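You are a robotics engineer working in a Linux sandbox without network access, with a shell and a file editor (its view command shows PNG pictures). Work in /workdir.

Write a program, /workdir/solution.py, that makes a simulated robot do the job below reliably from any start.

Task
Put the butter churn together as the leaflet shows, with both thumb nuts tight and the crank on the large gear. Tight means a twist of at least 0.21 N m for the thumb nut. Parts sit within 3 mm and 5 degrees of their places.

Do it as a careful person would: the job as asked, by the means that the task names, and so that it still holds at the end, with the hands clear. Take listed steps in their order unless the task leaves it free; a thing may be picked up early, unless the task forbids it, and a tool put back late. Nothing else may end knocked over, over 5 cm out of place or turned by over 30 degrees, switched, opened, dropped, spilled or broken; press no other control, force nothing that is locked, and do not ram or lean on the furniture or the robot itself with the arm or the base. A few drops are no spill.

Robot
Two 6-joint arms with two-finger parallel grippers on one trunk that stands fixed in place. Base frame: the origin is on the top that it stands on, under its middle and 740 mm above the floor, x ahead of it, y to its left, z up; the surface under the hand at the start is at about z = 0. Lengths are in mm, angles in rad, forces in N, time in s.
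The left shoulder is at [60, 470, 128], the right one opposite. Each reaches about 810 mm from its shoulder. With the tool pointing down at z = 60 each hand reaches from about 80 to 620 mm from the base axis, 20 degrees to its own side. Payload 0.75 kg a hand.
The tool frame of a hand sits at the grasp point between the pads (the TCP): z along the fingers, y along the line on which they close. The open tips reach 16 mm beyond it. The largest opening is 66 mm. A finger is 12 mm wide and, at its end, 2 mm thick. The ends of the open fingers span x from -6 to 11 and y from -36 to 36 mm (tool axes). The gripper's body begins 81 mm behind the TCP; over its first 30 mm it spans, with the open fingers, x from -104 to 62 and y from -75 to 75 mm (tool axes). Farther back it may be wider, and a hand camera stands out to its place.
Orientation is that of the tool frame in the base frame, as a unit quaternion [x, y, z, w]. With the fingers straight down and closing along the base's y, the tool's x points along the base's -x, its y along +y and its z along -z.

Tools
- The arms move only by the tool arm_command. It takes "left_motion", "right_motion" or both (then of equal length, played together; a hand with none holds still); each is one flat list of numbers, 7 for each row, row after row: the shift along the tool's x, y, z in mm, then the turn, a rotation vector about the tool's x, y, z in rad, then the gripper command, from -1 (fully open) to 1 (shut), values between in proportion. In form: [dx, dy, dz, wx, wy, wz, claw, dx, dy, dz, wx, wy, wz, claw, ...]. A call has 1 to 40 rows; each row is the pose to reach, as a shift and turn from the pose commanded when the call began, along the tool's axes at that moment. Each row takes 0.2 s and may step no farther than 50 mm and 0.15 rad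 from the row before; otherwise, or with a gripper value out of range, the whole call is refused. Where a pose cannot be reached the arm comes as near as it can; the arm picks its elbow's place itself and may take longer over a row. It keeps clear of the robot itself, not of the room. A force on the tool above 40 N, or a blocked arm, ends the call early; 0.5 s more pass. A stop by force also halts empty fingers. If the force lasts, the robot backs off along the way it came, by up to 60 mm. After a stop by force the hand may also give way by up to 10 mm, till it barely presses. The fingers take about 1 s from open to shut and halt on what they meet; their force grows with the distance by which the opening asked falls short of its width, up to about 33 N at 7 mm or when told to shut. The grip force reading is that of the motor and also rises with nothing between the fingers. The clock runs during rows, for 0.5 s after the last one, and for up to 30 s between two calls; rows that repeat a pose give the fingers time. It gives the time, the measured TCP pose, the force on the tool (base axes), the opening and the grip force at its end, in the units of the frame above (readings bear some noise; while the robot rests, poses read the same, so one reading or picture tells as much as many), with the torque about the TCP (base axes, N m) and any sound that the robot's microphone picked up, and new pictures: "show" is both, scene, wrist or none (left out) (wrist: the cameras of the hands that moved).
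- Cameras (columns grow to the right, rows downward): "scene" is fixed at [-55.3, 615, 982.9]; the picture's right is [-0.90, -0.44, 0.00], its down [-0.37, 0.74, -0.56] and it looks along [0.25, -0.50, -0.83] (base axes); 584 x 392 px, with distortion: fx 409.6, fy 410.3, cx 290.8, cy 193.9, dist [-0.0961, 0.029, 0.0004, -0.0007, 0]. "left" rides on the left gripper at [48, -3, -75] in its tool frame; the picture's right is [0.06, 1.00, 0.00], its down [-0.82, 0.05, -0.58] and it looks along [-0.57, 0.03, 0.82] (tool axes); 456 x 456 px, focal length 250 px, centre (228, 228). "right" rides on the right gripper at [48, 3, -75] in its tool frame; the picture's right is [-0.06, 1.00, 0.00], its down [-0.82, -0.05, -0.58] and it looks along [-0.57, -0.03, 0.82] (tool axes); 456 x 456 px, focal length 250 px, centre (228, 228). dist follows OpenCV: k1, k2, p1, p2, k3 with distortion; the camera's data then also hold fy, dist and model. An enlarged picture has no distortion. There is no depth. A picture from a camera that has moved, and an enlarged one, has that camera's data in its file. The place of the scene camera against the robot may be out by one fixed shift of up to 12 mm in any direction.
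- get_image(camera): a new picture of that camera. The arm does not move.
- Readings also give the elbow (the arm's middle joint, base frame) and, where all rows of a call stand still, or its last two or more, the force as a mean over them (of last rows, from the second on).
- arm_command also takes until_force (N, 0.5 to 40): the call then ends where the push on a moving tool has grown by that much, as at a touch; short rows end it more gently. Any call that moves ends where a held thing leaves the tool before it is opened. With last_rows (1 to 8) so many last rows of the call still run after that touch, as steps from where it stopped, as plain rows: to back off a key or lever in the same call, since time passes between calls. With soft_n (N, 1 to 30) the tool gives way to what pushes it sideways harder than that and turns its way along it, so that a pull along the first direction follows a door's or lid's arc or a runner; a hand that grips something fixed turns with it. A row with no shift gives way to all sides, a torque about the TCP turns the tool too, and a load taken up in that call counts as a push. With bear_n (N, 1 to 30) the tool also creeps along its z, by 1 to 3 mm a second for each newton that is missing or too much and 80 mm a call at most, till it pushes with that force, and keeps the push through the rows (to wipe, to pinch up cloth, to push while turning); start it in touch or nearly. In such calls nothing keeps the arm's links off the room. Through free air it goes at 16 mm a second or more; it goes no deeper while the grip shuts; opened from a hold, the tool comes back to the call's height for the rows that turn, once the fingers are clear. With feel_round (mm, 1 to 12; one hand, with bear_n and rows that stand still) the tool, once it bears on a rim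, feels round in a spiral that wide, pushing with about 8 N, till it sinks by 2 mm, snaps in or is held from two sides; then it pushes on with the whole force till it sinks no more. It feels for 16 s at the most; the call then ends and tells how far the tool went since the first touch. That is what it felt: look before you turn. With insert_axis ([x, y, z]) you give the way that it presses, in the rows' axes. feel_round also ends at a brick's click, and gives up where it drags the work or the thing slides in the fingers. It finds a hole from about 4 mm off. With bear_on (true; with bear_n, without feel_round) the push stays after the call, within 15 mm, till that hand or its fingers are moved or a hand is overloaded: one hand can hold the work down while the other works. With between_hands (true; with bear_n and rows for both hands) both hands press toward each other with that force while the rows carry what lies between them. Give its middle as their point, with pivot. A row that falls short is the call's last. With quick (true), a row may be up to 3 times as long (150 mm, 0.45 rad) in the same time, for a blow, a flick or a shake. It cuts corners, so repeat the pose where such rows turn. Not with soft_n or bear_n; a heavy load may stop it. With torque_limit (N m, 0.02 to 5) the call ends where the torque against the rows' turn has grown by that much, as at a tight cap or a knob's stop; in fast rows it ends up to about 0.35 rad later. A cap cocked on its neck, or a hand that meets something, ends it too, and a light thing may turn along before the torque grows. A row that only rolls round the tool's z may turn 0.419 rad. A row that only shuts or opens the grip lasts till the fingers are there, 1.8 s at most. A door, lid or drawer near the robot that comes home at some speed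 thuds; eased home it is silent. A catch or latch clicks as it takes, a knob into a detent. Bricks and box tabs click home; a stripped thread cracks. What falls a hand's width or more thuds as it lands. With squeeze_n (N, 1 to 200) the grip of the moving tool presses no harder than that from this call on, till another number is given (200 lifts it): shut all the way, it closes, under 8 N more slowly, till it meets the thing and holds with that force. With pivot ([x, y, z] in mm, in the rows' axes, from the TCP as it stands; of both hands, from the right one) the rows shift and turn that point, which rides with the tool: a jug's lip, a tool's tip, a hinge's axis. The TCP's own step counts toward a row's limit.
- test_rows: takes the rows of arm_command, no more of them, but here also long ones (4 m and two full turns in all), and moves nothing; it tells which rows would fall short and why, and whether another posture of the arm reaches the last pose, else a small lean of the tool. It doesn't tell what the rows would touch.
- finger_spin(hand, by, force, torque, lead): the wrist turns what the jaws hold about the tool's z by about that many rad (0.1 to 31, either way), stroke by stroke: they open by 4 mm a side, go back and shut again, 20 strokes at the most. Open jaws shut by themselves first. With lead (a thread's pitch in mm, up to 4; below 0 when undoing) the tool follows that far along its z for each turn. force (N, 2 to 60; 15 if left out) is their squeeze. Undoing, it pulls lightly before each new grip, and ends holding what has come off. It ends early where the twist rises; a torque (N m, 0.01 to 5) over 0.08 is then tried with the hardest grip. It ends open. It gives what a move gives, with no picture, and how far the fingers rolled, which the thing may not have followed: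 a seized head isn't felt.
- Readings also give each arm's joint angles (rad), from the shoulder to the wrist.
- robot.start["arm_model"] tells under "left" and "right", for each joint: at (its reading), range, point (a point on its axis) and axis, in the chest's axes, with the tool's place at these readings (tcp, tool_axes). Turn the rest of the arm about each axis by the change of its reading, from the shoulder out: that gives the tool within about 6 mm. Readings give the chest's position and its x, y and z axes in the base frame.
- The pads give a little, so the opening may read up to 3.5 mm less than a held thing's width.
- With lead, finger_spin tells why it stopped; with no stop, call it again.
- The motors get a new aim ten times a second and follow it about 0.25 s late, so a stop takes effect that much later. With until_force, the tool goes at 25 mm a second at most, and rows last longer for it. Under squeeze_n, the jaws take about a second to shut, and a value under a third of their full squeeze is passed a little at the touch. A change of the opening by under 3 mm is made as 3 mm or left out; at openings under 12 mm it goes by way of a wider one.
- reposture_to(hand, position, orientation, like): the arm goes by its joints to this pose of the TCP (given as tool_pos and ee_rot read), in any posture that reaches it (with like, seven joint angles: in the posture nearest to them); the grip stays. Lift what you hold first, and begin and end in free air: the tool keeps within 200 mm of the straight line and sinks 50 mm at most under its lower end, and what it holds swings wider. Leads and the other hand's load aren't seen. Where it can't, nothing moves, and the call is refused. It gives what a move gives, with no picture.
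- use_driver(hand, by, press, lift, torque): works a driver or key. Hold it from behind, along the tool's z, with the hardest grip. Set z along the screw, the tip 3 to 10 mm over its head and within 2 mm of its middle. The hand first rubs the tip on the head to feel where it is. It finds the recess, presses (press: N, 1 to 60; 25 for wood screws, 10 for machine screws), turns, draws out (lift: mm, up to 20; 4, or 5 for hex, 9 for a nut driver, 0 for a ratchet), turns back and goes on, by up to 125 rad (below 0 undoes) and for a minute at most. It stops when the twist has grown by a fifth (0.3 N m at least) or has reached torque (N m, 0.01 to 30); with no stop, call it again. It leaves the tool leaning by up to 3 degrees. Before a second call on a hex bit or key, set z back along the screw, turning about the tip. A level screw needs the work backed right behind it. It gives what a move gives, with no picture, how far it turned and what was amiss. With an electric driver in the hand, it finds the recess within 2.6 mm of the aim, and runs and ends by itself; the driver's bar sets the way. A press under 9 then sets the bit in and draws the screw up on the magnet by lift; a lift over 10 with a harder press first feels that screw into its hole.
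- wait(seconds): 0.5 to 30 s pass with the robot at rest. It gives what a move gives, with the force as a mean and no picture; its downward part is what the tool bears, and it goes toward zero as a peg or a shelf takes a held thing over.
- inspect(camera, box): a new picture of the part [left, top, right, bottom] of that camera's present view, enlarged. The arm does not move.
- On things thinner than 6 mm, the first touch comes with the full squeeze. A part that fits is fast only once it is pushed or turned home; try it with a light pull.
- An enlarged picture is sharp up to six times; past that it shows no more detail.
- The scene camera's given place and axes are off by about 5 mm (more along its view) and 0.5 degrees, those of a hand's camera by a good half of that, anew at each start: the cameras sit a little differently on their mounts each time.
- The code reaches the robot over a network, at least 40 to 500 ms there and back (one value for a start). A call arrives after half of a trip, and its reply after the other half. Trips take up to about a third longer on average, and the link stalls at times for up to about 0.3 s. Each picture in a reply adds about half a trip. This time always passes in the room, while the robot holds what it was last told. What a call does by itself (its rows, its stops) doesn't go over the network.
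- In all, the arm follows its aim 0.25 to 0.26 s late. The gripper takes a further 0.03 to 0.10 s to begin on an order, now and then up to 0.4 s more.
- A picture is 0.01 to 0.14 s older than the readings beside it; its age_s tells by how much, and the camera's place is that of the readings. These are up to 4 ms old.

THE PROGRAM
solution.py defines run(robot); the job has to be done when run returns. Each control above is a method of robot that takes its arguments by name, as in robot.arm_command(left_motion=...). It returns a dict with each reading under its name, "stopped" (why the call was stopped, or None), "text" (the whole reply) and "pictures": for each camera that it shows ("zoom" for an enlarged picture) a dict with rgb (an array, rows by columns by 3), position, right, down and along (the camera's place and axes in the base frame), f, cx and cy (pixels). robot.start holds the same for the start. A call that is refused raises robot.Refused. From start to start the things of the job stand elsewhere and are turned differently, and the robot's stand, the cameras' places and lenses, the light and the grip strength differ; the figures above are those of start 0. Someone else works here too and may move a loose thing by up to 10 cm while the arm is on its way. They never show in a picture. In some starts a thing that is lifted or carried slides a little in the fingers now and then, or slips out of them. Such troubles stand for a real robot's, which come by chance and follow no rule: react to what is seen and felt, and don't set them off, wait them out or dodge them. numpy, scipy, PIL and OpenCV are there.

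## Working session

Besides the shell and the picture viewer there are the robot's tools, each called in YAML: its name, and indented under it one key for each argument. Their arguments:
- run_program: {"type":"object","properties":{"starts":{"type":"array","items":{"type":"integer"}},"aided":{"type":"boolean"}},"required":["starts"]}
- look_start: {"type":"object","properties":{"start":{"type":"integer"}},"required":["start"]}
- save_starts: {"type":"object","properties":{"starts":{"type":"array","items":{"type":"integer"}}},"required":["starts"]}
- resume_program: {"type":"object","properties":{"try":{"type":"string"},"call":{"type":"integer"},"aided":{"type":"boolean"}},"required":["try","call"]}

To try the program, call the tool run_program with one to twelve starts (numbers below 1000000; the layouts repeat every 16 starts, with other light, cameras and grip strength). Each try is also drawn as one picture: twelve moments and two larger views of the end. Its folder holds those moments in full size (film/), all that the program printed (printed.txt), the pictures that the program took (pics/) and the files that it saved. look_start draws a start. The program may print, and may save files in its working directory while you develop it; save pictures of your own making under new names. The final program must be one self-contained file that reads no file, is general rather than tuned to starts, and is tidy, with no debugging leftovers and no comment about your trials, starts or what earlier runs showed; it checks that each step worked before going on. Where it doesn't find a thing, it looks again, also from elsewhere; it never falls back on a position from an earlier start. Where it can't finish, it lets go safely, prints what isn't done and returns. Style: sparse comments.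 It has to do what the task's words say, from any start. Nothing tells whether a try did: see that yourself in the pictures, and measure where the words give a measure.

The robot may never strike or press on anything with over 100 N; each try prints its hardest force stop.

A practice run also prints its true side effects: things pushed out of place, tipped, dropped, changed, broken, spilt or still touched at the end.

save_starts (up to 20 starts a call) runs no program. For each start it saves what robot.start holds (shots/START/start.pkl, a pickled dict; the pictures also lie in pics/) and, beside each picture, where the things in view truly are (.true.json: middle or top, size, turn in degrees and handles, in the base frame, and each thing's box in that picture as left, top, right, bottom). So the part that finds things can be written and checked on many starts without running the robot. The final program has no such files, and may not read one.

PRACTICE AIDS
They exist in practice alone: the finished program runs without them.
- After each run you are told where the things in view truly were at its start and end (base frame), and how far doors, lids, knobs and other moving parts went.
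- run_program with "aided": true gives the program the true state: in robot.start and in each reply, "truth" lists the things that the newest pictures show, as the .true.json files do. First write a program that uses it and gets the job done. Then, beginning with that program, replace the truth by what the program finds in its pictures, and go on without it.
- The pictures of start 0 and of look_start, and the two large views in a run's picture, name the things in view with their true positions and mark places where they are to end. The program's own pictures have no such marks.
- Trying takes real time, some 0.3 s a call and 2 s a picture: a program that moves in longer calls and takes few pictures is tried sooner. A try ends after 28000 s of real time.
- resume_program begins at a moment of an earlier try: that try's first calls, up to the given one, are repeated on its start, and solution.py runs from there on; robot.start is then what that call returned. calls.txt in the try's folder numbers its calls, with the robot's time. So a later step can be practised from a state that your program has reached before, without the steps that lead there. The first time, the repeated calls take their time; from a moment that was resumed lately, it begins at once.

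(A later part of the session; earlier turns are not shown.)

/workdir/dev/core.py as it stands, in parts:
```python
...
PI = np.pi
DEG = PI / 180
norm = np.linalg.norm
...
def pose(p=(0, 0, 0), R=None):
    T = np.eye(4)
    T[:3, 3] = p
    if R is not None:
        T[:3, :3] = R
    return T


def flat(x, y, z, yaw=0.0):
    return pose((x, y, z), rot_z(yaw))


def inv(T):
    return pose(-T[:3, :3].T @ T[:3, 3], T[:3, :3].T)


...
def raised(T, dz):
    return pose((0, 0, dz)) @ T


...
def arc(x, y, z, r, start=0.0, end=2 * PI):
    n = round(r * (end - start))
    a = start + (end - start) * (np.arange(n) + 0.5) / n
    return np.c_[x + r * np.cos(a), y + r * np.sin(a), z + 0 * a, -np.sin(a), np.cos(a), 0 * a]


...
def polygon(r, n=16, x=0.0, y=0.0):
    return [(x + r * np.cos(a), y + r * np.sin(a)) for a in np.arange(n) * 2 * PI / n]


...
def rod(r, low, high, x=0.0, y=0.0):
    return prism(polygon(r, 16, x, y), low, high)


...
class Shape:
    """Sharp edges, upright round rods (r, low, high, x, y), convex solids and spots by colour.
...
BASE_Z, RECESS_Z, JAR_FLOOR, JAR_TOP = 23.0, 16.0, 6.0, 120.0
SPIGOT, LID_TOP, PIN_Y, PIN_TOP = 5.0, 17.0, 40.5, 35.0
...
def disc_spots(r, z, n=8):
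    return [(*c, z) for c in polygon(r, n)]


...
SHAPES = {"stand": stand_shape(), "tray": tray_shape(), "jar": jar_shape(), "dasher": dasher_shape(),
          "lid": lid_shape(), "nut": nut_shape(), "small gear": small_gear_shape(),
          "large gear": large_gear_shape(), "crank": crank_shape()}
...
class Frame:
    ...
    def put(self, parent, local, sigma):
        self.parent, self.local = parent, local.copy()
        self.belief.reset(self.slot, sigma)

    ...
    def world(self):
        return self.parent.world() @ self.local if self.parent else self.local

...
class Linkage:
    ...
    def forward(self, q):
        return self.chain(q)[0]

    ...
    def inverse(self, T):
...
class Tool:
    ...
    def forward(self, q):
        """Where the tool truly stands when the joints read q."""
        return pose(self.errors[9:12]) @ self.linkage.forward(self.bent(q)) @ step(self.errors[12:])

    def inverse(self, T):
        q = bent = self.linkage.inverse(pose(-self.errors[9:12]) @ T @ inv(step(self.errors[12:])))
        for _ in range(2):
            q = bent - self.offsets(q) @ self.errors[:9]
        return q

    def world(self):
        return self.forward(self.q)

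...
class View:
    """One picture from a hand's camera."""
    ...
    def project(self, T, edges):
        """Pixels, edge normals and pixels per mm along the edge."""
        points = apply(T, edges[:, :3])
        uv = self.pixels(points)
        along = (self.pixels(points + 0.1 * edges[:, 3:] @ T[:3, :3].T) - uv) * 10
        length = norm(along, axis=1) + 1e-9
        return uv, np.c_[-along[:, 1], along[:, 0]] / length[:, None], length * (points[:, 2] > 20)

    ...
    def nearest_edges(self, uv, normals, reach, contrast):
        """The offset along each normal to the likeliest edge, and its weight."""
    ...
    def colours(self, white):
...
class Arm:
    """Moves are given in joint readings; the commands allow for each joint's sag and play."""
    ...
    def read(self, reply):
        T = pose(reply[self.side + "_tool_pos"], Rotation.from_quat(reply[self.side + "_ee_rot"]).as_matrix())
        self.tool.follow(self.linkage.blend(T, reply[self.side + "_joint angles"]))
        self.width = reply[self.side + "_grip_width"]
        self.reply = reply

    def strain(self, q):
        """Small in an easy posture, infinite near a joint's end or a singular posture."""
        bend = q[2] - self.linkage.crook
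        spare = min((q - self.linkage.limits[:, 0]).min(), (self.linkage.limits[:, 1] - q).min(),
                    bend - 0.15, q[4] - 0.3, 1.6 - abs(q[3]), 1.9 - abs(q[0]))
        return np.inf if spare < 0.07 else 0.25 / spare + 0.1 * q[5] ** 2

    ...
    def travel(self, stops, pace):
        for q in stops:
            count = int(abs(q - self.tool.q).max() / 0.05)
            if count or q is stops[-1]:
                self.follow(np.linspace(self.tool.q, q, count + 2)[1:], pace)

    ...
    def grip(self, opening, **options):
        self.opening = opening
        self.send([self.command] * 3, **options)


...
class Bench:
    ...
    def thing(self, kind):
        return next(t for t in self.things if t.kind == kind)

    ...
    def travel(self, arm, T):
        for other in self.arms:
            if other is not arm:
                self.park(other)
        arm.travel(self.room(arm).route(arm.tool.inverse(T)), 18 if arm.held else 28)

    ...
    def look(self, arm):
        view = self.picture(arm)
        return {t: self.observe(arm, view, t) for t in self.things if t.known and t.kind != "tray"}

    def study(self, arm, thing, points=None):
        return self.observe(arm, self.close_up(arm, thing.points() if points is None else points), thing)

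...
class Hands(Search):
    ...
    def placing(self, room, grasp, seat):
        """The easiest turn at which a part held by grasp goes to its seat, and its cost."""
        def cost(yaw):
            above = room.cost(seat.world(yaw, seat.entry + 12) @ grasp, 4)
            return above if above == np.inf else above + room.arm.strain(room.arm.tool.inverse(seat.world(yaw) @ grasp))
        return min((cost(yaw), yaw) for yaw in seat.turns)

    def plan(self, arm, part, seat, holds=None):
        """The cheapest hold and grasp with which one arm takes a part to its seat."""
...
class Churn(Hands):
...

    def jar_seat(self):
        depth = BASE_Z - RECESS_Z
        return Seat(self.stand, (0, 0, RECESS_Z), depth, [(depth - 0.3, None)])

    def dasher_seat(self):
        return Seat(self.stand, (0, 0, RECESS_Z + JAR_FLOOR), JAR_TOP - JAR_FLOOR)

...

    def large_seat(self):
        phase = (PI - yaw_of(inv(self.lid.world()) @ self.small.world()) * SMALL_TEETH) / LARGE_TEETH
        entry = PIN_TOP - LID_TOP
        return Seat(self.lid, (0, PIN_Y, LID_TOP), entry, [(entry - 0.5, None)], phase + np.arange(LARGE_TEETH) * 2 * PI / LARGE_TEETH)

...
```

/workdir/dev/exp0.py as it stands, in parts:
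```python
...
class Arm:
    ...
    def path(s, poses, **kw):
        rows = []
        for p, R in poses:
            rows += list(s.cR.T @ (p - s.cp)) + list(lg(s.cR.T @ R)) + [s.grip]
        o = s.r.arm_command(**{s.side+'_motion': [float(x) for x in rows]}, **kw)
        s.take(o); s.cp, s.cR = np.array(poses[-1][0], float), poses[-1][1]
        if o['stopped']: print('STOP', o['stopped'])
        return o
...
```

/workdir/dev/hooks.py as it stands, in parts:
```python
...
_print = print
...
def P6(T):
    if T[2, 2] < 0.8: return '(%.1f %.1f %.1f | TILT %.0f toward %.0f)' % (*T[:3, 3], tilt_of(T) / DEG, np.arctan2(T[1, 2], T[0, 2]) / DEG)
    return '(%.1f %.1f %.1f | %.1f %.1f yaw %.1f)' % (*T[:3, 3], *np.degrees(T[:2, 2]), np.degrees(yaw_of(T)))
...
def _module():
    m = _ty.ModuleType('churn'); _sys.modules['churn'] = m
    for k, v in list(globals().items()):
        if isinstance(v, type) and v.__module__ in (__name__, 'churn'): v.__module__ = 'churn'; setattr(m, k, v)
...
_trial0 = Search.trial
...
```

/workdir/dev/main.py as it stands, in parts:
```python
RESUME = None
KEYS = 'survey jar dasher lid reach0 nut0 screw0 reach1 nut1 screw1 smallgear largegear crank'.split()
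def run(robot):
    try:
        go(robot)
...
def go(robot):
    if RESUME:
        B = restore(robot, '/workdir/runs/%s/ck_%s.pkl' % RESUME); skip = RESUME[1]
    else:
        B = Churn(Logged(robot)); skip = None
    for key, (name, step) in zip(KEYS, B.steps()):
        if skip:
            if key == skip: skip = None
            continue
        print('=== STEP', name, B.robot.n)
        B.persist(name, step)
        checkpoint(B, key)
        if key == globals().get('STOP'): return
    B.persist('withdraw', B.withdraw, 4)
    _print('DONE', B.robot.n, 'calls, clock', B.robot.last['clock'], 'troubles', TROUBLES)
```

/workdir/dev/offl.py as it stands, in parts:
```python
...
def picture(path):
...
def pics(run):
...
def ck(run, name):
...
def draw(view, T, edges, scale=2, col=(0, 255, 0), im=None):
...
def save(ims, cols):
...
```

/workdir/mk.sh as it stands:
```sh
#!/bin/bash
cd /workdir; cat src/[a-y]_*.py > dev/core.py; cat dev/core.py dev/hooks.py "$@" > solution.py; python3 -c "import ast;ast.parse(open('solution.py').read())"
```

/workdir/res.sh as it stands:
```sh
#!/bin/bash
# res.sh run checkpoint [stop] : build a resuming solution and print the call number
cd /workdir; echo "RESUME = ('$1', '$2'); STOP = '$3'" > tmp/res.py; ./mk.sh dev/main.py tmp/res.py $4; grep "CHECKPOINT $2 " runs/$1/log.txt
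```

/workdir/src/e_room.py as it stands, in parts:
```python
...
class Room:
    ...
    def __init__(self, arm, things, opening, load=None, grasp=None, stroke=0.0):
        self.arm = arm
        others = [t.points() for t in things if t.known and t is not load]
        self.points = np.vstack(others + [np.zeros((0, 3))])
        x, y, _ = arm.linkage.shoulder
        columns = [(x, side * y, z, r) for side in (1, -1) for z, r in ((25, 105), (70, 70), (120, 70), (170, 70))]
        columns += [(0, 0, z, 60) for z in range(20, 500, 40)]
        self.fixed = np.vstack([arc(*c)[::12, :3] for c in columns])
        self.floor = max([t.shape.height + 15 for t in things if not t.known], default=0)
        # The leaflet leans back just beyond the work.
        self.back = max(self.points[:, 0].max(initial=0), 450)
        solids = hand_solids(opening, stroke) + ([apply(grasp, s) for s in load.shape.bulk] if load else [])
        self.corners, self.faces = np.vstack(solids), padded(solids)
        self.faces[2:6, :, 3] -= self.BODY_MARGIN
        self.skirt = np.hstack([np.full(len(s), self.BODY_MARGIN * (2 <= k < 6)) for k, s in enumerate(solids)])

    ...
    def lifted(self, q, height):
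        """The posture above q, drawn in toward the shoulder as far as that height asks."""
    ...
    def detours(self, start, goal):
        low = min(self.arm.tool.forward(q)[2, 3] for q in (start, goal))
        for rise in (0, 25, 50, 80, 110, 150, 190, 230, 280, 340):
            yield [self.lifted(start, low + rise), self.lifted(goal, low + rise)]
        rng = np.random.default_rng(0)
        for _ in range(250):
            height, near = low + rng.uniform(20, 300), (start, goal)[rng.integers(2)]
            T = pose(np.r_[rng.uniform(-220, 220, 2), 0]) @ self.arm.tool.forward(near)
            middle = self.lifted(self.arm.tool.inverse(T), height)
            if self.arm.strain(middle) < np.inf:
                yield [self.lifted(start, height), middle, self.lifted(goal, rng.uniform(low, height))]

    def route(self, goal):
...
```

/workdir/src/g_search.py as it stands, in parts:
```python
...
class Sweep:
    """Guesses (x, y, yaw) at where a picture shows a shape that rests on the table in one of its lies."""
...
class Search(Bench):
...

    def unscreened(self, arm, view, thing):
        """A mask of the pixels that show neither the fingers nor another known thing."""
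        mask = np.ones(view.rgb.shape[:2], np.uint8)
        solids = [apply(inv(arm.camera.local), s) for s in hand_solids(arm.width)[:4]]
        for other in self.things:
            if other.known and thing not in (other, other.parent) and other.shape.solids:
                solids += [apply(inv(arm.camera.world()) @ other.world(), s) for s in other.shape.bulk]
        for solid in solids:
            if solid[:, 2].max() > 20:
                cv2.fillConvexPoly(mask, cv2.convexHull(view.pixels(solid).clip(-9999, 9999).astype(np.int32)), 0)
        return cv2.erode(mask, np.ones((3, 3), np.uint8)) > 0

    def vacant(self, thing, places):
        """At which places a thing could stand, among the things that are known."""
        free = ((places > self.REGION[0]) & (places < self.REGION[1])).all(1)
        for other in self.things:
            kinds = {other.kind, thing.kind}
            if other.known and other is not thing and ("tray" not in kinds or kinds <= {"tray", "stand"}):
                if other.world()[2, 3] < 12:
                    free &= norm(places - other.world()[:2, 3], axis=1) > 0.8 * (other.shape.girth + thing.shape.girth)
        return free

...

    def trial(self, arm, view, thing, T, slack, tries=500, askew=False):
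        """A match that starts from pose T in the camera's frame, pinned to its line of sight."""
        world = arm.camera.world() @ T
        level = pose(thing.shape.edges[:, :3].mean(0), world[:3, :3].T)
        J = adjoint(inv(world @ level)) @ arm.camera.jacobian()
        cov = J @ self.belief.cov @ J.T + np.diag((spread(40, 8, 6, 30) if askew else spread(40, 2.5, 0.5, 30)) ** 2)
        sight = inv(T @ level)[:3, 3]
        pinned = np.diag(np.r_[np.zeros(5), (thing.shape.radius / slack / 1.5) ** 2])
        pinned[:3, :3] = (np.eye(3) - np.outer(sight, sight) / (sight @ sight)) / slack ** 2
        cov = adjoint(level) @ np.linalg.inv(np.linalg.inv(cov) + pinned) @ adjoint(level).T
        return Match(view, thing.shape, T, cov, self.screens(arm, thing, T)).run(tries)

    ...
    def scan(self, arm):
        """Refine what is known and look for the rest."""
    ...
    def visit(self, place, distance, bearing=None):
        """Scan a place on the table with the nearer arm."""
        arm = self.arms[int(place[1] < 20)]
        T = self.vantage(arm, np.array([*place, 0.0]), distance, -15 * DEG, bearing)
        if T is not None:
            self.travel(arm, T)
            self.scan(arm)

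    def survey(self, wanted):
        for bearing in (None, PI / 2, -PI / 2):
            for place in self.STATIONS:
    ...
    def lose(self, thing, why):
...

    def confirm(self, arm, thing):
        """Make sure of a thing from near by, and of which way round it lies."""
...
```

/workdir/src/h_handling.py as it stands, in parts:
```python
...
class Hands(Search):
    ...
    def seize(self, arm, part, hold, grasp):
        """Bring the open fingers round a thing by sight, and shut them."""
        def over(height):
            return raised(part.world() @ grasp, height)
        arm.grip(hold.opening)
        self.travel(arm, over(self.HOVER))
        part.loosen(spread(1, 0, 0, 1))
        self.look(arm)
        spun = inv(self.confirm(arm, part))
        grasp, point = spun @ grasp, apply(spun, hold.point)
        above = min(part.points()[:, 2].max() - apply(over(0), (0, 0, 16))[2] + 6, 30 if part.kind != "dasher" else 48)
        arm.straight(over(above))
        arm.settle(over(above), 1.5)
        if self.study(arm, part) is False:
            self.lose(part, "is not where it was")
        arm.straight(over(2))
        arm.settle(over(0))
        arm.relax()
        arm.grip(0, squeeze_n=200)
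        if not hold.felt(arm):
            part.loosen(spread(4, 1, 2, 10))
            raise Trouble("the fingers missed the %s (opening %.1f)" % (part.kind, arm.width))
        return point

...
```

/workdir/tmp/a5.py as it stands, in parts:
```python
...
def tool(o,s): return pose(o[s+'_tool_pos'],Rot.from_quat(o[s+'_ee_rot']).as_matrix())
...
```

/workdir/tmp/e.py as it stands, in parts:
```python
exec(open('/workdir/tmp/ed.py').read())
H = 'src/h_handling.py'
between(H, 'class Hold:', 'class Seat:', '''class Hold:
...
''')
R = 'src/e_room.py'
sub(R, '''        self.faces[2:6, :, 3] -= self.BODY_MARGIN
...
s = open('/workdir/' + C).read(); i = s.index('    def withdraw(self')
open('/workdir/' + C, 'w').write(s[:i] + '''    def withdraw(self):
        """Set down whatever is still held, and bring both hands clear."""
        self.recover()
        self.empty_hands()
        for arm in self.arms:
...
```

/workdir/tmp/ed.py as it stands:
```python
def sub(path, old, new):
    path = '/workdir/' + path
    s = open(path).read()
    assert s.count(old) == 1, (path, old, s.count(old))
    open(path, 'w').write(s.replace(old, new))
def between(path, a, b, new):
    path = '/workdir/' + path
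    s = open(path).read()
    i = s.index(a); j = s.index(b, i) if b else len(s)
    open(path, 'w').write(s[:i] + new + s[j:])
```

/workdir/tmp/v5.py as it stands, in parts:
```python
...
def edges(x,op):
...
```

View /workdir/tmp/m.png

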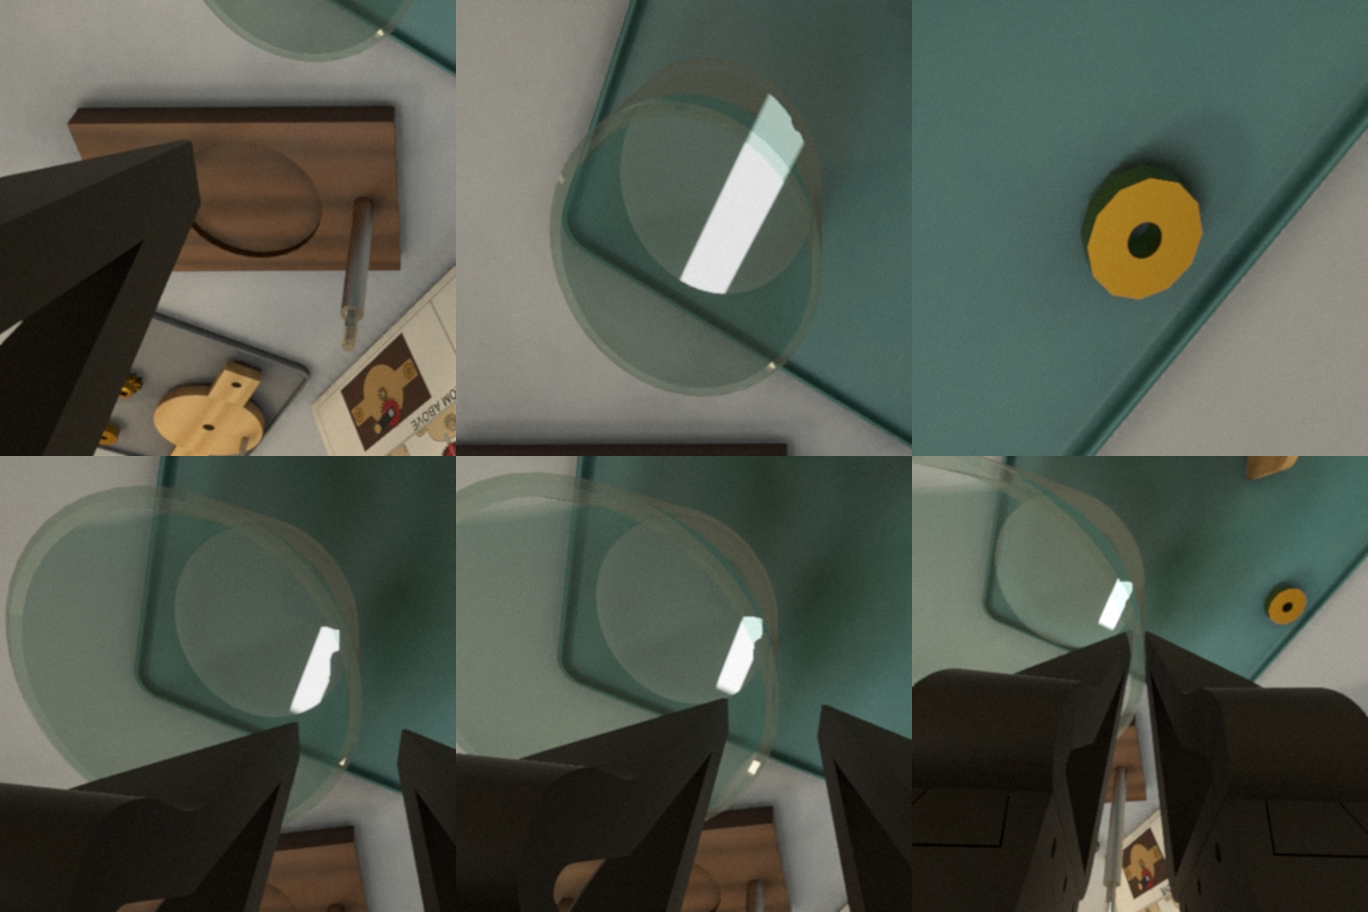

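```bash
cd /workdir && cat > tmp/lj_off.py <<'EOF'
exec(open('/workdir/dev/offl.py').read())
_module()
import os; os.chdir('/workdir/tmp')
class R: n = 0
def load(k):
    B, vs = pickle.load(open('/workdir/runs/031_start13/lj%d.pkl' % k, 'rb')); B.robot = R()
    for t in B.things: t.shape = SHAPES[t.kind]
    return B, [View(dict(rgb=r, f=f, cx=c[0] + .5, cy=c[1] + .5)) for r, f, c in vs]
if __name__ == '__main__':
  SHAPES['jar'] = Shape([arc(0, 0, JAR_TOP, 52), arc(0, 0, JAR_TOP, 48), arc(0, 0, 0.3, 51), arc(0, 0, 6, 48)],
                 [(52, 5, JAR_TOP - 2, 0, 0)], spots={"any": disc_spots(40, JAR_TOP)}, period=0, contrast=2.5,
                 bulk=[rod(52.5, 0, JAR_TOP)], error=0.4, lies=[(90, 0)])
  ims = []
  for k in range(6):
    B, (v, z) = load(k); arm = B.arms[0]
    for flip in (0, PI):
        best = None
        for yaw in np.array([110, 120, 130, 140, 150]) * DEG:
            W = flat(411, 156, 8, yaw + flip) @ B.jar.shape.lies[1]
            m = _trial0(B, arm, z, B.jar, inv(arm.camera.world()) @ W, 3, 3000, True)
            if best is None or m.quality > best.quality: best = m
        _print(k, flip, '%.2f' % best.quality, P6(arm.camera.world() @ best.T))
        if k in (0, 3, 4):
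            z2 = copy(z); z2.rgb = np.clip((z.rgb.astype(float) - 95) * 2.2 + 128, 0, 255).astype(np.uint8)
            ims.append(cv2.resize(draw(z2, best.T, best.edges[::2], 2, (255, 0, 0)), None, fx=.6, fy=.6, interpolation=cv2.INTER_AREA))
  save(ims[::2] + ims[1::2], 3)
EOF
python3 tmp/lj_off.py
```

```text
0 0 0.54 (457.8 116.1 66.7 | TILT 96 toward 139)
0 3.141592653589793 0.60 (366.8 193.8 55.1 | TILT 84 toward -40)
1 0 0.58 (458.5 115.9 68.2 | TILT 97 toward 140)
1 3.141592653589793 0.61 (367.1 193.6 57.1 | TILT 84 toward -40)
2 0 0.67 (457.9 117.6 70.0 | TILT 96 toward 139)
2 3.141592653589793 0.71 (366.9 194.9 56.6 | TILT 84 toward -40)
3 0 0.51 (467.5 107.0 74.8 | TILT 110 toward 138)
3 3.141592653589793 0.60 (366.8 194.1 55.5 | TILT 84 toward -41)
4 0 0.55 (462.4 112.3 68.3 | TILT 96 toward 139)
4 3.141592653589793 0.64 (367.3 194.0 55.2 | TILT 84 toward -41)
5 0 0.55 (458.2 116.9 68.6 | TILT 96 toward 140)
5 3.141592653589793 0.70 (366.9 194.3 55.4 | TILT 84 toward -41)
```

View /workdir/tmp/m.png

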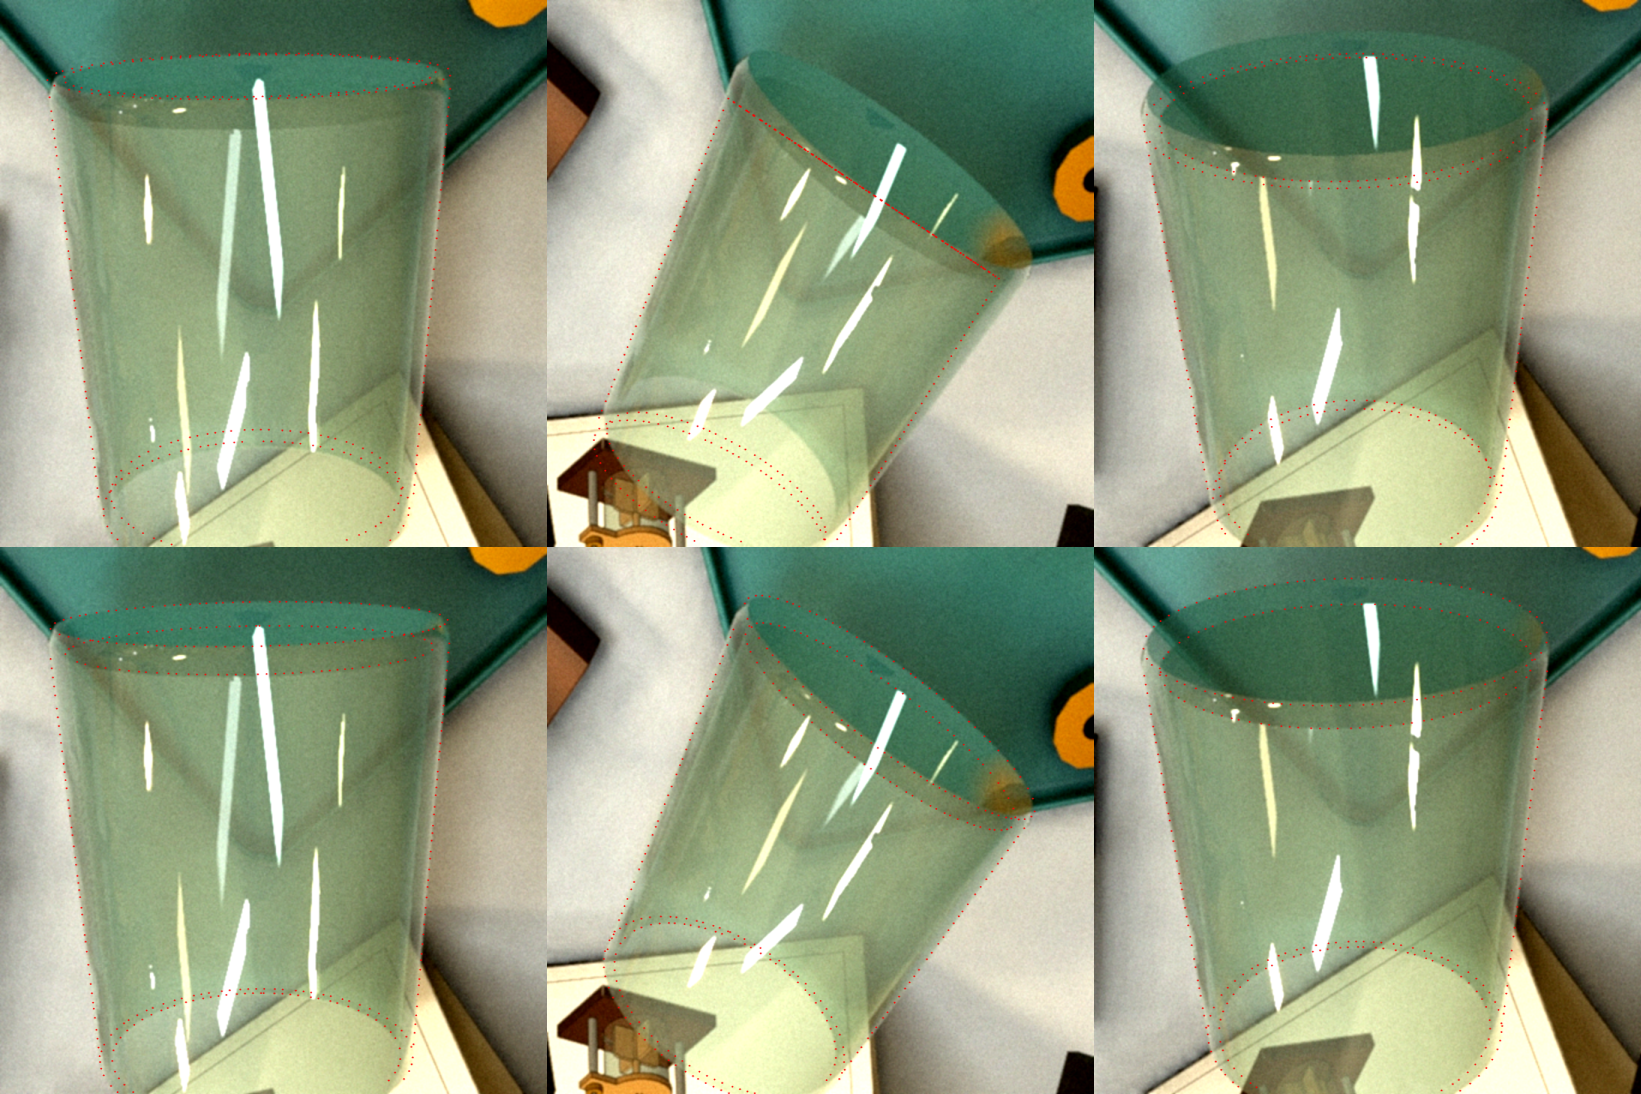

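```bash
cd /workdir && cat > tmp/e1.py <<'EOF'
exec(open('/workdir/tmp/ed.py').read())
sub('src/e_room.py', '''        self.arm = arm
''', '''        self.arm, self.load = arm, load
''')
sub('src/e_room.py', '''        low = min(self.arm.tool.forward(q)[2, 3] for q in (start, goal))
        for rise in (0, 25, 50, 80, 110, 150, 190, 230, 280, 340):
            yield [self.lifted(start, low + rise), self.lifted(goal, low + rise)]
''', '''        """Lists of stops, the lowest first; a load goes round things rather than over them."""
        begin, end = (self.arm.tool.forward(q) for q in (start, goal))
        low = min(begin[2, 3], end[2, 3])
        asides = sorted(polygon(130, 24) if self.load else [], key=lambda aside: norm((end - begin)[:2, 3] + aside))
        middles = [self.arm.tool.inverse(pose((*aside, 0)) @ end) for aside in asides[:16]]
        for rise in (0, 25, 50, 80, 110, 150, 190, 230, 280, 340):
            yield [self.lifted(start, low + rise), self.lifted(goal, low + rise)]
            for middle in middles if 0 < rise <= 50 else []:
                if self.arm.strain(middle) < np.inf:
                    yield [self.lifted(q, low + rise) for q in (start, middle, goal)]
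''')
EOF
python3 tmp/e1.py && ./mk.sh dev/main.py && cat > tmp/routes.py <<'EOF'
exec(open('/workdir/dev/offl.py').read())
import os, time; os.chdir('/workdir/tmp')
class R: n = 0
for run in sys.argv[1:]:
    for key, name, seatf in (('survey', 'jar', 'jar_seat'), ('jar', 'dasher', 'dasher_seat'), ('smallgear', 'large', 'large_seat')):
        if not os.path.exists('/workdir/runs/%s/ck_%s.pkl' % (run, key)): continue
        B = ck(run, key); B.robot = R()
        for t in B.things: t.__dict__.setdefault('strayed', False)
        part, seat = getattr(B, name), getattr(B, seatf)()
        print = lambda *a, **k: None
        cost, hold, grasp, arm = min((B.plan(a, part, seat) for a in B.arms), key=lambda p: p[0])
        if cost == np.inf: continue
        arm.tool.q = arm.tool.inverse(raised(part.world() @ grasp, 30)); arm.width = hold.width
        part.put(arm.tool, inv(grasp), np.zeros(6)); arm.held = part
        room = B.room(arm); yaw = B.placing(room, grasp, seat)[1]
        over = lambda l: seat.world(yaw, seat.entry + l) @ grasp
        off = pose(over(0)[:3, 0] * (-35, -35, 0)) @ over(18) if part.shape.radius < 50 else over(55)
        t = time.time(); stops = room.route(arm.tool.inverse(off if room.cost(off, 6) < np.inf else over(15)))
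        _print(run, name, arm.side[0], '%.1fs' % (time.time() - t), ' '.join('(%.0f %.0f %.0f)' % tuple((arm.tool.forward(q) @ part.local)[:3, 3]) for q in [arm.tool.q] + stops))
EOF
python3 tmp/routes.py 030_start{9,10,11,12,13,14,15} 027_start{5,6,7,8}
```

```text
030_start9 jar l 0.3s (426 288 34) (426 288 59) (293 140 78) (358 28 78) (358 28 78)
030_start9 dasher l 1.3s (405 419 32) (405 419 182) (346 47 182) (358 29 151)
030_start9 large r 0.2s (282 -256 33) (282 -256 58) (354 -120 180) (388 5 180) (388 5 180)
030_start10 jar l 4.1s (424 298 34) (424 298 196) (242 13 196) (421 -22 66) (421 -22 38)
030_start10 dasher l 1.7s (293 359 33) (293 359 183) (418 -29 183) (433 -49 154)
030_start10 large r 1.0s (302 -218 34) (302 -218 224) (452 -14 224) (452 -14 180)
030_start11 jar l 0.2s (406 276 34) (406 276 59) (302 52 78) (415 -13 78) (415 -13 78)
030_start11 dasher l 1.7s (254 377 32) (254 377 182) (420 -26 182) (427 -36 154)
030_start11 large r 1.2s (302 -270 33) (302 -270 223) (452 -14 223) (452 -14 180)
030_start12 jar l 0.0s (419 267 33) (419 267 33) (333 30 78) (333 30 78)
030_start12 dasher l 1.2s (289 319 33) (289 319 183) (327 39 183) (333 30 151)
030_start12 large r 1.4s (299 -249 33) (299 -249 223) (369 28 223) (369 28 180)
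030_start13 jar l 0.2s (247 200 33) (247 200 58) (229 91 78) (294 -22 78) (294 -22 78)
030_start14 jar l 0.2s (390 327 34) (390 327 59) (280 181 78) (345 69 78) (345 69 78)
030_start14 dasher l 1.2s (396 454 32) (396 454 222) (334 84 222) (364 41 154)
030_start14 large r 0.2s (302 -170 33) (302 -170 58) (297 -73 180) (362 40 180) (362 40 180)
030_start15 jar l 0.2s (404 276 32) (404 276 57) (339 86 78) (339 -44 78) (339 -44 78)
030_start15 dasher l 0.2s (296 365 33) (296 365 58) (338 -43 151) (338 -43 151)
030_start15 large r 0.3s (301 -266 33) (301 -266 83) (280 -187 183) (345 -74 183) (345 -74 183)
027_start5 jar l 0.1s (447 236 33) (447 236 58) (341 -4 58) (307 -129 58) (307 -129 38)
027_start5 large r 0.9s (300 -306 33) (300 -306 223) (304 -141 223) (304 -141 183)
027_start6 jar l 0.0s (361 328 34) (361 328 34) (285 34 78) (285 34 78)
027_start6 dasher l 1.9s (242 457 33) (242 457 183) (297 14 183) (302 5 154)
027_start7 jar l 0.0s (243 363 33) (243 363 33) (297 130 78) (297 130 78)
027_start7 dasher l 0.9s (374 384 32) (374 384 182) (319 103 182) (319 103 154)
027_start7 large r 0.1s (288 -158 34) (288 -158 59) (295 -33 180) (295 97 180) (295 97 180)
027_start8 jar l 4.4s (409 309 33) (409 309 205) (230 -57 204) (411 -62 78) (411 -62 78)
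027_start8 dasher l 1.9s (252 381 32) (252 381 222) (383 -19 222) (411 -61 151)
027_start8 large r 1.0s (302 -263 33) (302 -263 183) (468 -0 183) (468 -0 183)
```

```bash
cd /workdir && cat > tmp/e1.py <<'EOF'
exec(open('/workdir/tmp/ed.py').read())
sub('src/e_room.py', '''        asides = sorted(polygon(130, 24) if self.load else [], key=lambda aside: norm((end - begin)[:2, 3] + aside))
        middles = [self.arm.tool.inverse(pose((*aside, 0)) @ end) for aside in asides[:16]]
''', '''        asides = polygon(120, 24) + polygon(180, 24) if self.load and end[2, 3] - low < 80 else []
        asides.sort(key=lambda aside: norm((end - begin)[:2, 3] + aside) + norm(aside))
        middles = [self.arm.tool.inverse(pose((*aside, 0)) @ end) for aside in asides[:32]]
''')
EOF
python3 tmp/e1.py && ./mk.sh dev/main.py && python3 tmp/routes.py 030_start{9,10,11,12,13,14,15} 027_start{5,6,7,8} | grep jar
```

```text
030_start9 jar l 0.3s (426 288 34) (426 288 59) (298 132 78) (358 28 78) (358 28 78)
030_start10 jar l 0.6s (424 298 34) (424 298 59) (247 25 59) (421 -22 59) (421 -22 38)
030_start11 jar l 0.4s (406 276 34) (406 276 59) (259 77 78) (415 -13 78) (415 -13 78)
030_start12 jar l 0.0s (419 267 33) (419 267 33) (333 30 78) (333 30 78)
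030_start13 jar l 0.2s (247 200 33) (247 200 58) (234 82 78) (294 -22 78) (294 -22 78)
030_start14 jar l 0.3s (390 327 34) (390 327 59) (285 173 78) (345 69 78) (345 69 78)
030_start15 jar l 0.2s (404 276 32) (404 276 57) (339 76 78) (339 -44 78) (339 -44 78)
027_start5 jar l 0.1s (447 236 33) (447 236 58) (338 -14 58) (307 -129 58) (307 -129 38)
027_start6 jar l 0.0s (361 328 34) (361 328 34) (285 34 78) (285 34 78)
027_start7 jar l 0.1s (243 363 33) (243 363 33) (297 130 78) (297 130 78)
027_start8 jar l 0.7s (409 309 33) (409 309 58) (237 -15 78) (411 -62 78) (411 -62 78)
```

```bash
cd /workdir && cat > tmp/miss.py <<'EOF'
import pickle, glob, sys, collections, numpy as np
st = collections.defaultdict(list)
for f in glob.glob('/workdir/runs/030_*/matches.pkl'):
    for kind, T, q, fo, s, n, side, held, fitted, edges in pickle.load(open(f, 'rb')):
        st[kind, 'held' if held else 'fitted' if fitted else 'loose', 'wide' if fo < 255 else 'zoom'].append(q)
for k in sorted(st):
    q = np.array(st[k]); print('%-32s n%4d miss %3d  p5 %.2f p25 %.2f p50 %.2f' % (' '.join(k), len(q), (q < .55).sum(), *np.percentile(q, [5, 25, 50])))
EOF
python3 tmp/miss.py
```

```text
crank fitted zoom                n   6 miss   0  p5 0.77 p25 0.81 p50 0.84
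crank held wide                  n  21 miss   0  p5 0.78 p25 0.80 p50 0.82
crank held zoom                  n  18 miss   0  p5 0.77 p25 0.80 p50 0.84
crank loose wide                 n  27 miss   1  p5 0.68 p25 0.85 p50 0.89
crank loose zoom                 n  14 miss   0  p5 0.82 p25 0.86 p50 0.88
dasher fitted wide               n  61 miss   3  p5 0.58 p25 0.68 p50 0.75
dasher fitted zoom               n  53 miss  11  p5 0.00 p25 0.56 p50 0.68
dasher held wide                 n  38 miss   0  p5 0.84 p25 0.87 p50 0.89
dasher held zoom                 n  31 miss   0  p5 0.81 p25 0.84 p50 0.86
dasher loose wide                n  52 miss   0  p5 0.80 p25 0.86 p50 0.90
dasher loose zoom                n  16 miss   0  p5 0.77 p25 0.79 p50 0.82
jar fitted wide                  n  55 miss   0  p5 0.72 p25 0.82 p50 0.89
jar fitted zoom                  n 101 miss   1  p5 0.68 p25 0.81 p50 0.92
jar held wide                    n  15 miss   0  p5 0.64 p25 0.66 p50 0.69
jar held zoom                    n  26 miss   4  p5 0.46 p25 0.65 p50 0.73
jar loose wide                   n  29 miss   0  p5 0.67 p25 0.79 p50 0.85
jar loose zoom                   n  14 miss   0  p5 0.73 p25 0.79 p50 0.81
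large gear fitted wide           n  21 miss   0  p5 0.67 p25 0.72 p50 0.75
large gear fitted zoom           n  18 miss   0  p5 0.65 p25 0.72 p50 0.82
large gear held wide             n   6 miss   0  p5 0.64 p25 0.68 p50 0.71
large gear held zoom             n  36 miss   0  p5 0.63 p25 0.65 p50 0.68
large gear loose wide            n  60 miss   3  p5 0.55 p25 0.77 p50 0.83
large gear loose zoom            n  12 miss   0  p5 0.62 p25 0.66 p50 0.73
lid fitted wide                  n  94 miss   0  p5 0.80 p25 0.86 p50 0.91
lid fitted zoom                  n 319 miss   0  p5 0.82 p25 0.90 p50 0.93
lid held wide                    n  43 miss   0  p5 0.85 p25 0.89 p50 0.93
lid held zoom                    n  10 miss   0  p5 0.86 p25 0.87 p50 0.88
lid loose wide                   n  35 miss   1  p5 0.78 p25 0.92 p50 0.96
lid loose zoom                   n  19 miss   1  p5 0.84 p25 0.96 p50 0.97
nut fitted wide                  n  64 miss   0  p5 0.81 p25 0.88 p50 0.93
nut fitted zoom                  n 253 miss   1  p5 0.86 p25 0.91 p50 0.94
nut held wide                    n  13 miss   0  p5 0.93 p25 0.96 p50 0.97
nut held zoom                    n  56 miss   0  p5 0.92 p25 0.96 p50 0.99
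nut loose wide                   n  74 miss   0  p5 0.83 p25 0.92 p50 0.94
nut loose zoom                   n  24 miss   0  p5 0.85 p25 0.91 p50 0.95
small gear fitted wide           n  21 miss   1  p5 0.71 p25 0.75 p50 0.79
small gear fitted zoom           n  46 miss   3  p5 0.53 p25 0.68 p50 0.74
small gear held wide             n   7 miss   0  p5 0.74 p25 0.78 p50 0.83
small gear held zoom             n  37 miss   0  p5 0.71 p25 0.74 p50 0.79
small gear loose wide            n  47 miss   3  p5 0.54 p25 0.80 p50 0.86
small gear loose zoom            n  12 miss   0  p5 0.79 p25 0.82 p50 0.86
stand loose wide                 n 231 miss   2  p5 0.71 p25 0.86 p50 0.91
stand loose zoom                 n 344 miss   0  p5 0.80 p25 0.90 p50 0.95
```

```bash
cd /workdir && cat > tmp/lg.py <<'EOF'
exec(open('/workdir/dev/offl.py').read())
import os; os.chdir('/workdir/tmp')
KIND = sys.argv[1]
cases = []
for run in ['030_start%d' % k for k in (9, 10, 11, 12, 14, 15)]:
    P = pics(run)
    ms = [m for m in pickle.load(open('/workdir/runs/%s/matches.pkl' % run, 'rb')) if m[0] == KIND and m[3] > 260 and m[4] in P]
    for m in ms: cases.append((P[m[4]], m))
pickle.dump(cases, open('cases.pkl', 'wb'))
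ims = []
for path, m in sorted(cases, key=lambda c: c[1][2])[:36:6]:
    v = View(picture(path)); T, edges = m[1], m[9]
    uv, nr, _ = v.project(T, edges); grain = max(1, .3 * v.f / norm(T[:3, 3]))
    off, st = v.nearest_edges(uv, nr, 2 * grain, SHAPES[KIND].contrast)
    hit = (st > 0) & (abs(off) < .9 * grain)
    im = draw(v, T, edges[hit], 2); im = draw(v, T, edges[st == 0], 2, (0, 128, 255), im); im = draw(v, T, edges[(st > 0) & ~hit], 2, (255, 255, 0), im)
    c = np.clip((uv.mean(0) * 2).astype(int), 270, 912 - 270); ims.append(im[c[1] - 270:c[1] + 270, c[0] - 270:c[0] + 270]); _print(path, m[2], hit.mean(), (st == 0).mean())
save(ims, 3)
EOF
python3 tmp/lg.py 'large gear'
```

```text
/workdir/runs/030_start10/pics/576_zoom.png 0.603415559772296 0.6015180265654649 0.04933586337760911
/workdir/runs/030_start9/pics/535_zoom.png 0.6365740740740741 0.6365740740740741 0.08796296296296297
/workdir/runs/030_start12/pics/721_zoom.png 0.6532663316582915 0.6482412060301508 0.03015075376884422
/workdir/runs/030_start15/pics/606_zoom.png 0.6633416458852868 0.6583541147132169 0.04987531172069826
/workdir/runs/030_start15/pics/604_zoom.png 0.6825 0.6825 0.0275
/workdir/runs/030_start14/pics/565_zoom.png 0.6951501154734411 0.6951501154734411 0.050808314087759814
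```

View /workdir/tmp/m.png

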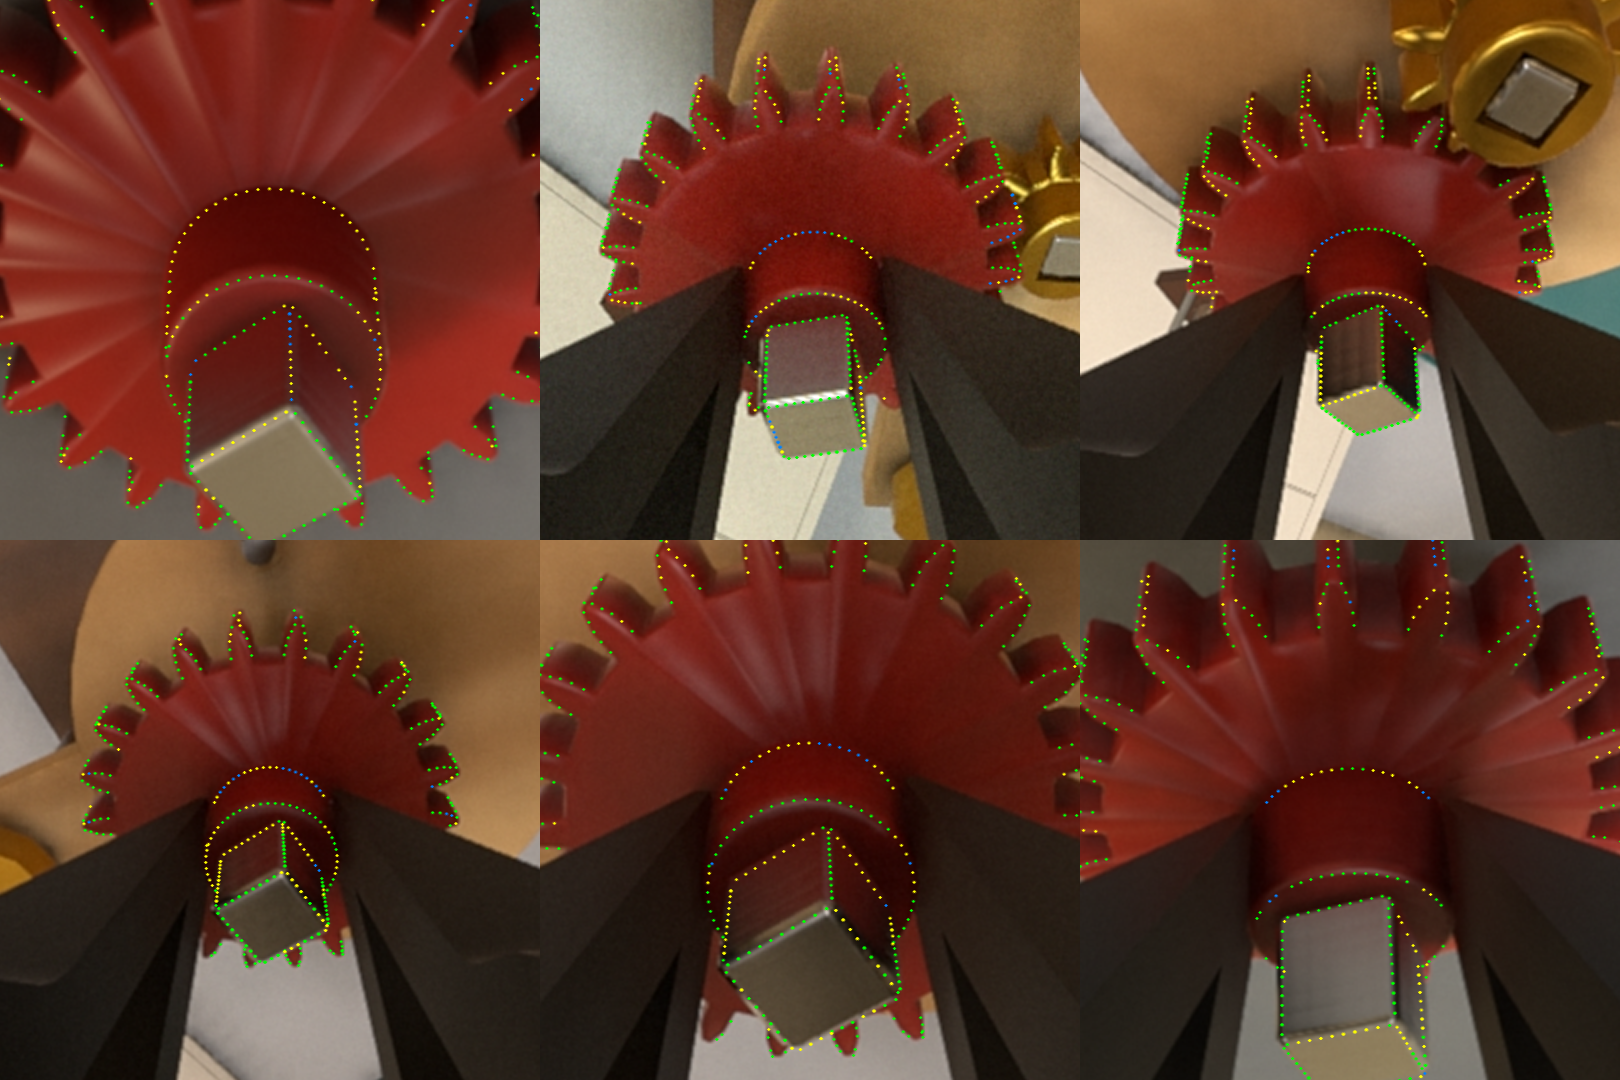

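```bash
cd /workdir && cat > tmp/e1.py <<'EOF'
exec(open('/workdir/tmp/ed.py').read())
sub('src/g_search.py', '''    def unscreened(self, arm, view, thing):
        """A mask of the pixels that show neither the fingers nor another known thing."""''', '''    def unscreened(self, arm, view, thing, bearer):
        """A mask of the pixels that show neither the fingers nor a known thing other than these two."""''')
sub('src/g_search.py', '''            if other.known and thing not in (other, other.parent) and other.shape.solids:
                solids +=''', '''            if other.known and other is not bearer and thing not in (other, other.parent) and other.shape.solids:
                solids +=''')
between('src/g_search.py', '    def vacant(', '    def trial(', '''    def vacant(self, thing, bearer, places):
        """At which places a thing could rest on its bearer, or else on the table among the things that are known."""
        if bearer:
            return norm(places - bearer.world()[:2, 3], axis=1) < bearer.shape.radius
        free = ((places > self.REGION[0]) & (places < self.REGION[1])).all(1)
        for other in self.things:
            kinds = {other.kind, thing.kind}
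            if other.known and other is not thing and ("tray" not in kinds or kinds <= {"tray", "stand"}):
                if other.world()[2, 3] < 12:
                    gap = (0.4 if thing.strayed else 0.8) * (other.shape.girth + thing.shape.girth)
                    free &= norm(places - other.world()[:2, 3], axis=1) > gap
        return free

    def sweep(self, arm, view, white, thing, count=3):
        """Likely poses of a thing; one that has strayed may have tipped over, and may lie on the stand or the lid."""
        eye, masks, levels, found = arm.camera.world(), view.colours(white), [(None, 0)], []
        if thing.strayed:
            tops = {self.thing("stand"): BASE_Z, self.thing("lid"): LID_TOP}
            levels += [(other, other.world()[2, 3] + top - 2) for other, top in tops.items() if other.known]
        for bearer, level in levels:
            def allowed(places):
                return self.vacant(thing, bearer, places) & (norm(places - eye[:2, 3], axis=1) < 120 + eye[2, 3])
            clear = self.unscreened(arm, view, thing, bearer)
            for lie in thing.shape.lies[:None if thing.strayed else 1]:
                found += Sweep(view, eye, thing.shape, raised(lie, level), masks, clear).run(allowed)[:1 if bearer else count]
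        return found

''')
sub('src/g_search.py', '''        if T is not None:
            self.travel(arm, T)
            self.scan(arm)
''', '''        if T is not None:
            self.travel(arm, T)
            if arm.opening < Arm.WIDEST and not arm.held:
                arm.grip(Arm.WIDEST)
            self.scan(arm)
''')
sub('src/h_handling.py', '''        off = pose(over(0)[:3, 0] * (-35, -35, 0)) @ over(18) if part.shape.radius < 50 else over(55)
        peek = seat.base and room.cost(off, 6) < np.inf
        self.travel(arm, off if peek else over(15))
''', '''        inward = (arm.linkage.shoulder - over(0)[:3, 3]) * (1, 1, 0)
        peeks = [pose(over(0)[:3, 0] * (-35, -35, 0)) @ over(18)]
        if part.shape.radius > 50:
            peeks = [pose(share * inward) @ over(lift) for lift in (55, 35) for share in (0, 0.02, 0.04)]
        peek = [T for T in peeks if seat.base and room.cost(T, 6) < np.inf]
        self.travel(arm, peek[0] if peek else over(15))
''')
sub('src/h_handling.py', '''        self.look(arm)
        spun = inv(self.confirm(arm, part))
''', '''        for other, seen in self.look(arm).items():
            loose = other is not part and other.kind != "stand" and not other.fitted
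            if loose and seen is False and self.whim < 2 and self.study(arm, other) is False:
                self.lose(other, "is not where it was")
        spun = inv(self.confirm(arm, part))
''')
EOF
python3 tmp/e1.py && ./mk.sh dev/main.py && cat > tmp/tips.py <<'EOF'
TIPS = [('dasher', 1, None), ('large', 1, None), ('nut', 2, None), ('small', 2, None)]
EOF
cat dev/tip.py tmp/tips.py > tmp/tip2.py; ./res.sh 027_start8 survey x tmp/tip2.py
```

```text
== CHECKPOINT survey call 49
```

resume_program:
  try: "027_start8"
  call: 49

```text
start 8: the program ran to its end; ended at 840 s after 364 calls; force stops 0; side effects: none; picture: runs/032_start8/film.png
truly, at the start (base frame, mm): churn stand middle [408.0, -63.0, 82.0], turned -76.0 degrees; churn jar middle [406.0, 306.0, 64.0], turned -65.0 degrees; churn dasher middle [249.0, 379.0, 77.0], turned -85.0 degrees; churn lid middle [430.0, -340.0, 22.0], turned -90.0 degrees; small gear middle [334.0, -398.0, 14.0], turned 14.0 degrees; large gear middle [298.0, -265.0, 22.0], turned -90.0 degrees; churn crank middle [277.0, -402.0, 26.0], turned 81.0 degrees; thumb nut middle [307.0, 277.0, 12.0], turned 42.0 degrees; thumb nut middle [343.0, -448.0, 12.0], turned 106.0 degrees; teal prep tray middle [333.0, 333.0, 6.0], turned -65.0 degrees; grey prep tray middle [368.0, -340.0, 6.0], turned -90.0 degrees; napkin middle [326.0, -634.0, 18.0], its own corners [[304.0, -635.0, 1.0], [259.0, -707.0, 1.0], [353.0, -636.0, 1.0], [361.0, -510.0, 3.0]], 23% lying open
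truly, at the end (base frame, mm): churn stand middle [408.0, -63.0, 82.0], turned -76.0 degrees; churn jar middle [406.0, 306.0, 64.0], turned -65.0 degrees; churn dasher middle [224.0, 147.0, 73.0], turned 75.0 degrees; churn lid middle [431.0, -338.0, 22.0], turned -90.0 degrees; small gear middle [166.0, -151.0, 10.0], turned 74.0 degrees; large gear middle [229.0, -158.0, 18.0], turned -143.0 degrees; churn crank middle [277.0, -399.0, 26.0], turned 81.0 degrees; thumb nut middle [195.0, 212.0, 13.0], turned -90.0 degrees; thumb nut middle [343.0, -445.0, 12.0], turned 105.0 degrees; teal prep tray middle [333.0, 333.0, 6.0], turned -65.0 degrees; grey prep tray middle [369.0, -338.0, 6.0], turned -90.0 degrees
tumbled dasher (97.4 164.0 31.5 | TILT 92 toward -8) 100
   righted (228.8 148.8 -6.3 | -0.4 0.2 yaw 75.4) 137
tumbled large gear (248.7 -147.8 26.5 | TILT 135 toward 168) 178
   righted (233.1 -158.5 -0.7 | -0.2 0.0 yaw -143.4) 216
tumbled nut (207.0 213.8 11.8 | TILT 89 toward 180) 260
  TROUBLE nut  260
tumbled small gear (161.0 -107.5 13.8 | TILT 170 toward 106) 307
tumbled small gear (137.7 -157.0 17.7 | TILT 179 toward 29) 343
   righted (285.1 -170.8 9.8 | TILT 89 toward -30) 379
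   righted (168.4 -151.8 -0.9 | 0.4 -0.0 yaw 74.6) 413
```

```bash
cd /workdir && ./mk.sh dev/main.py && cp -r src tmp/src_033
```

```text
(no output)
```

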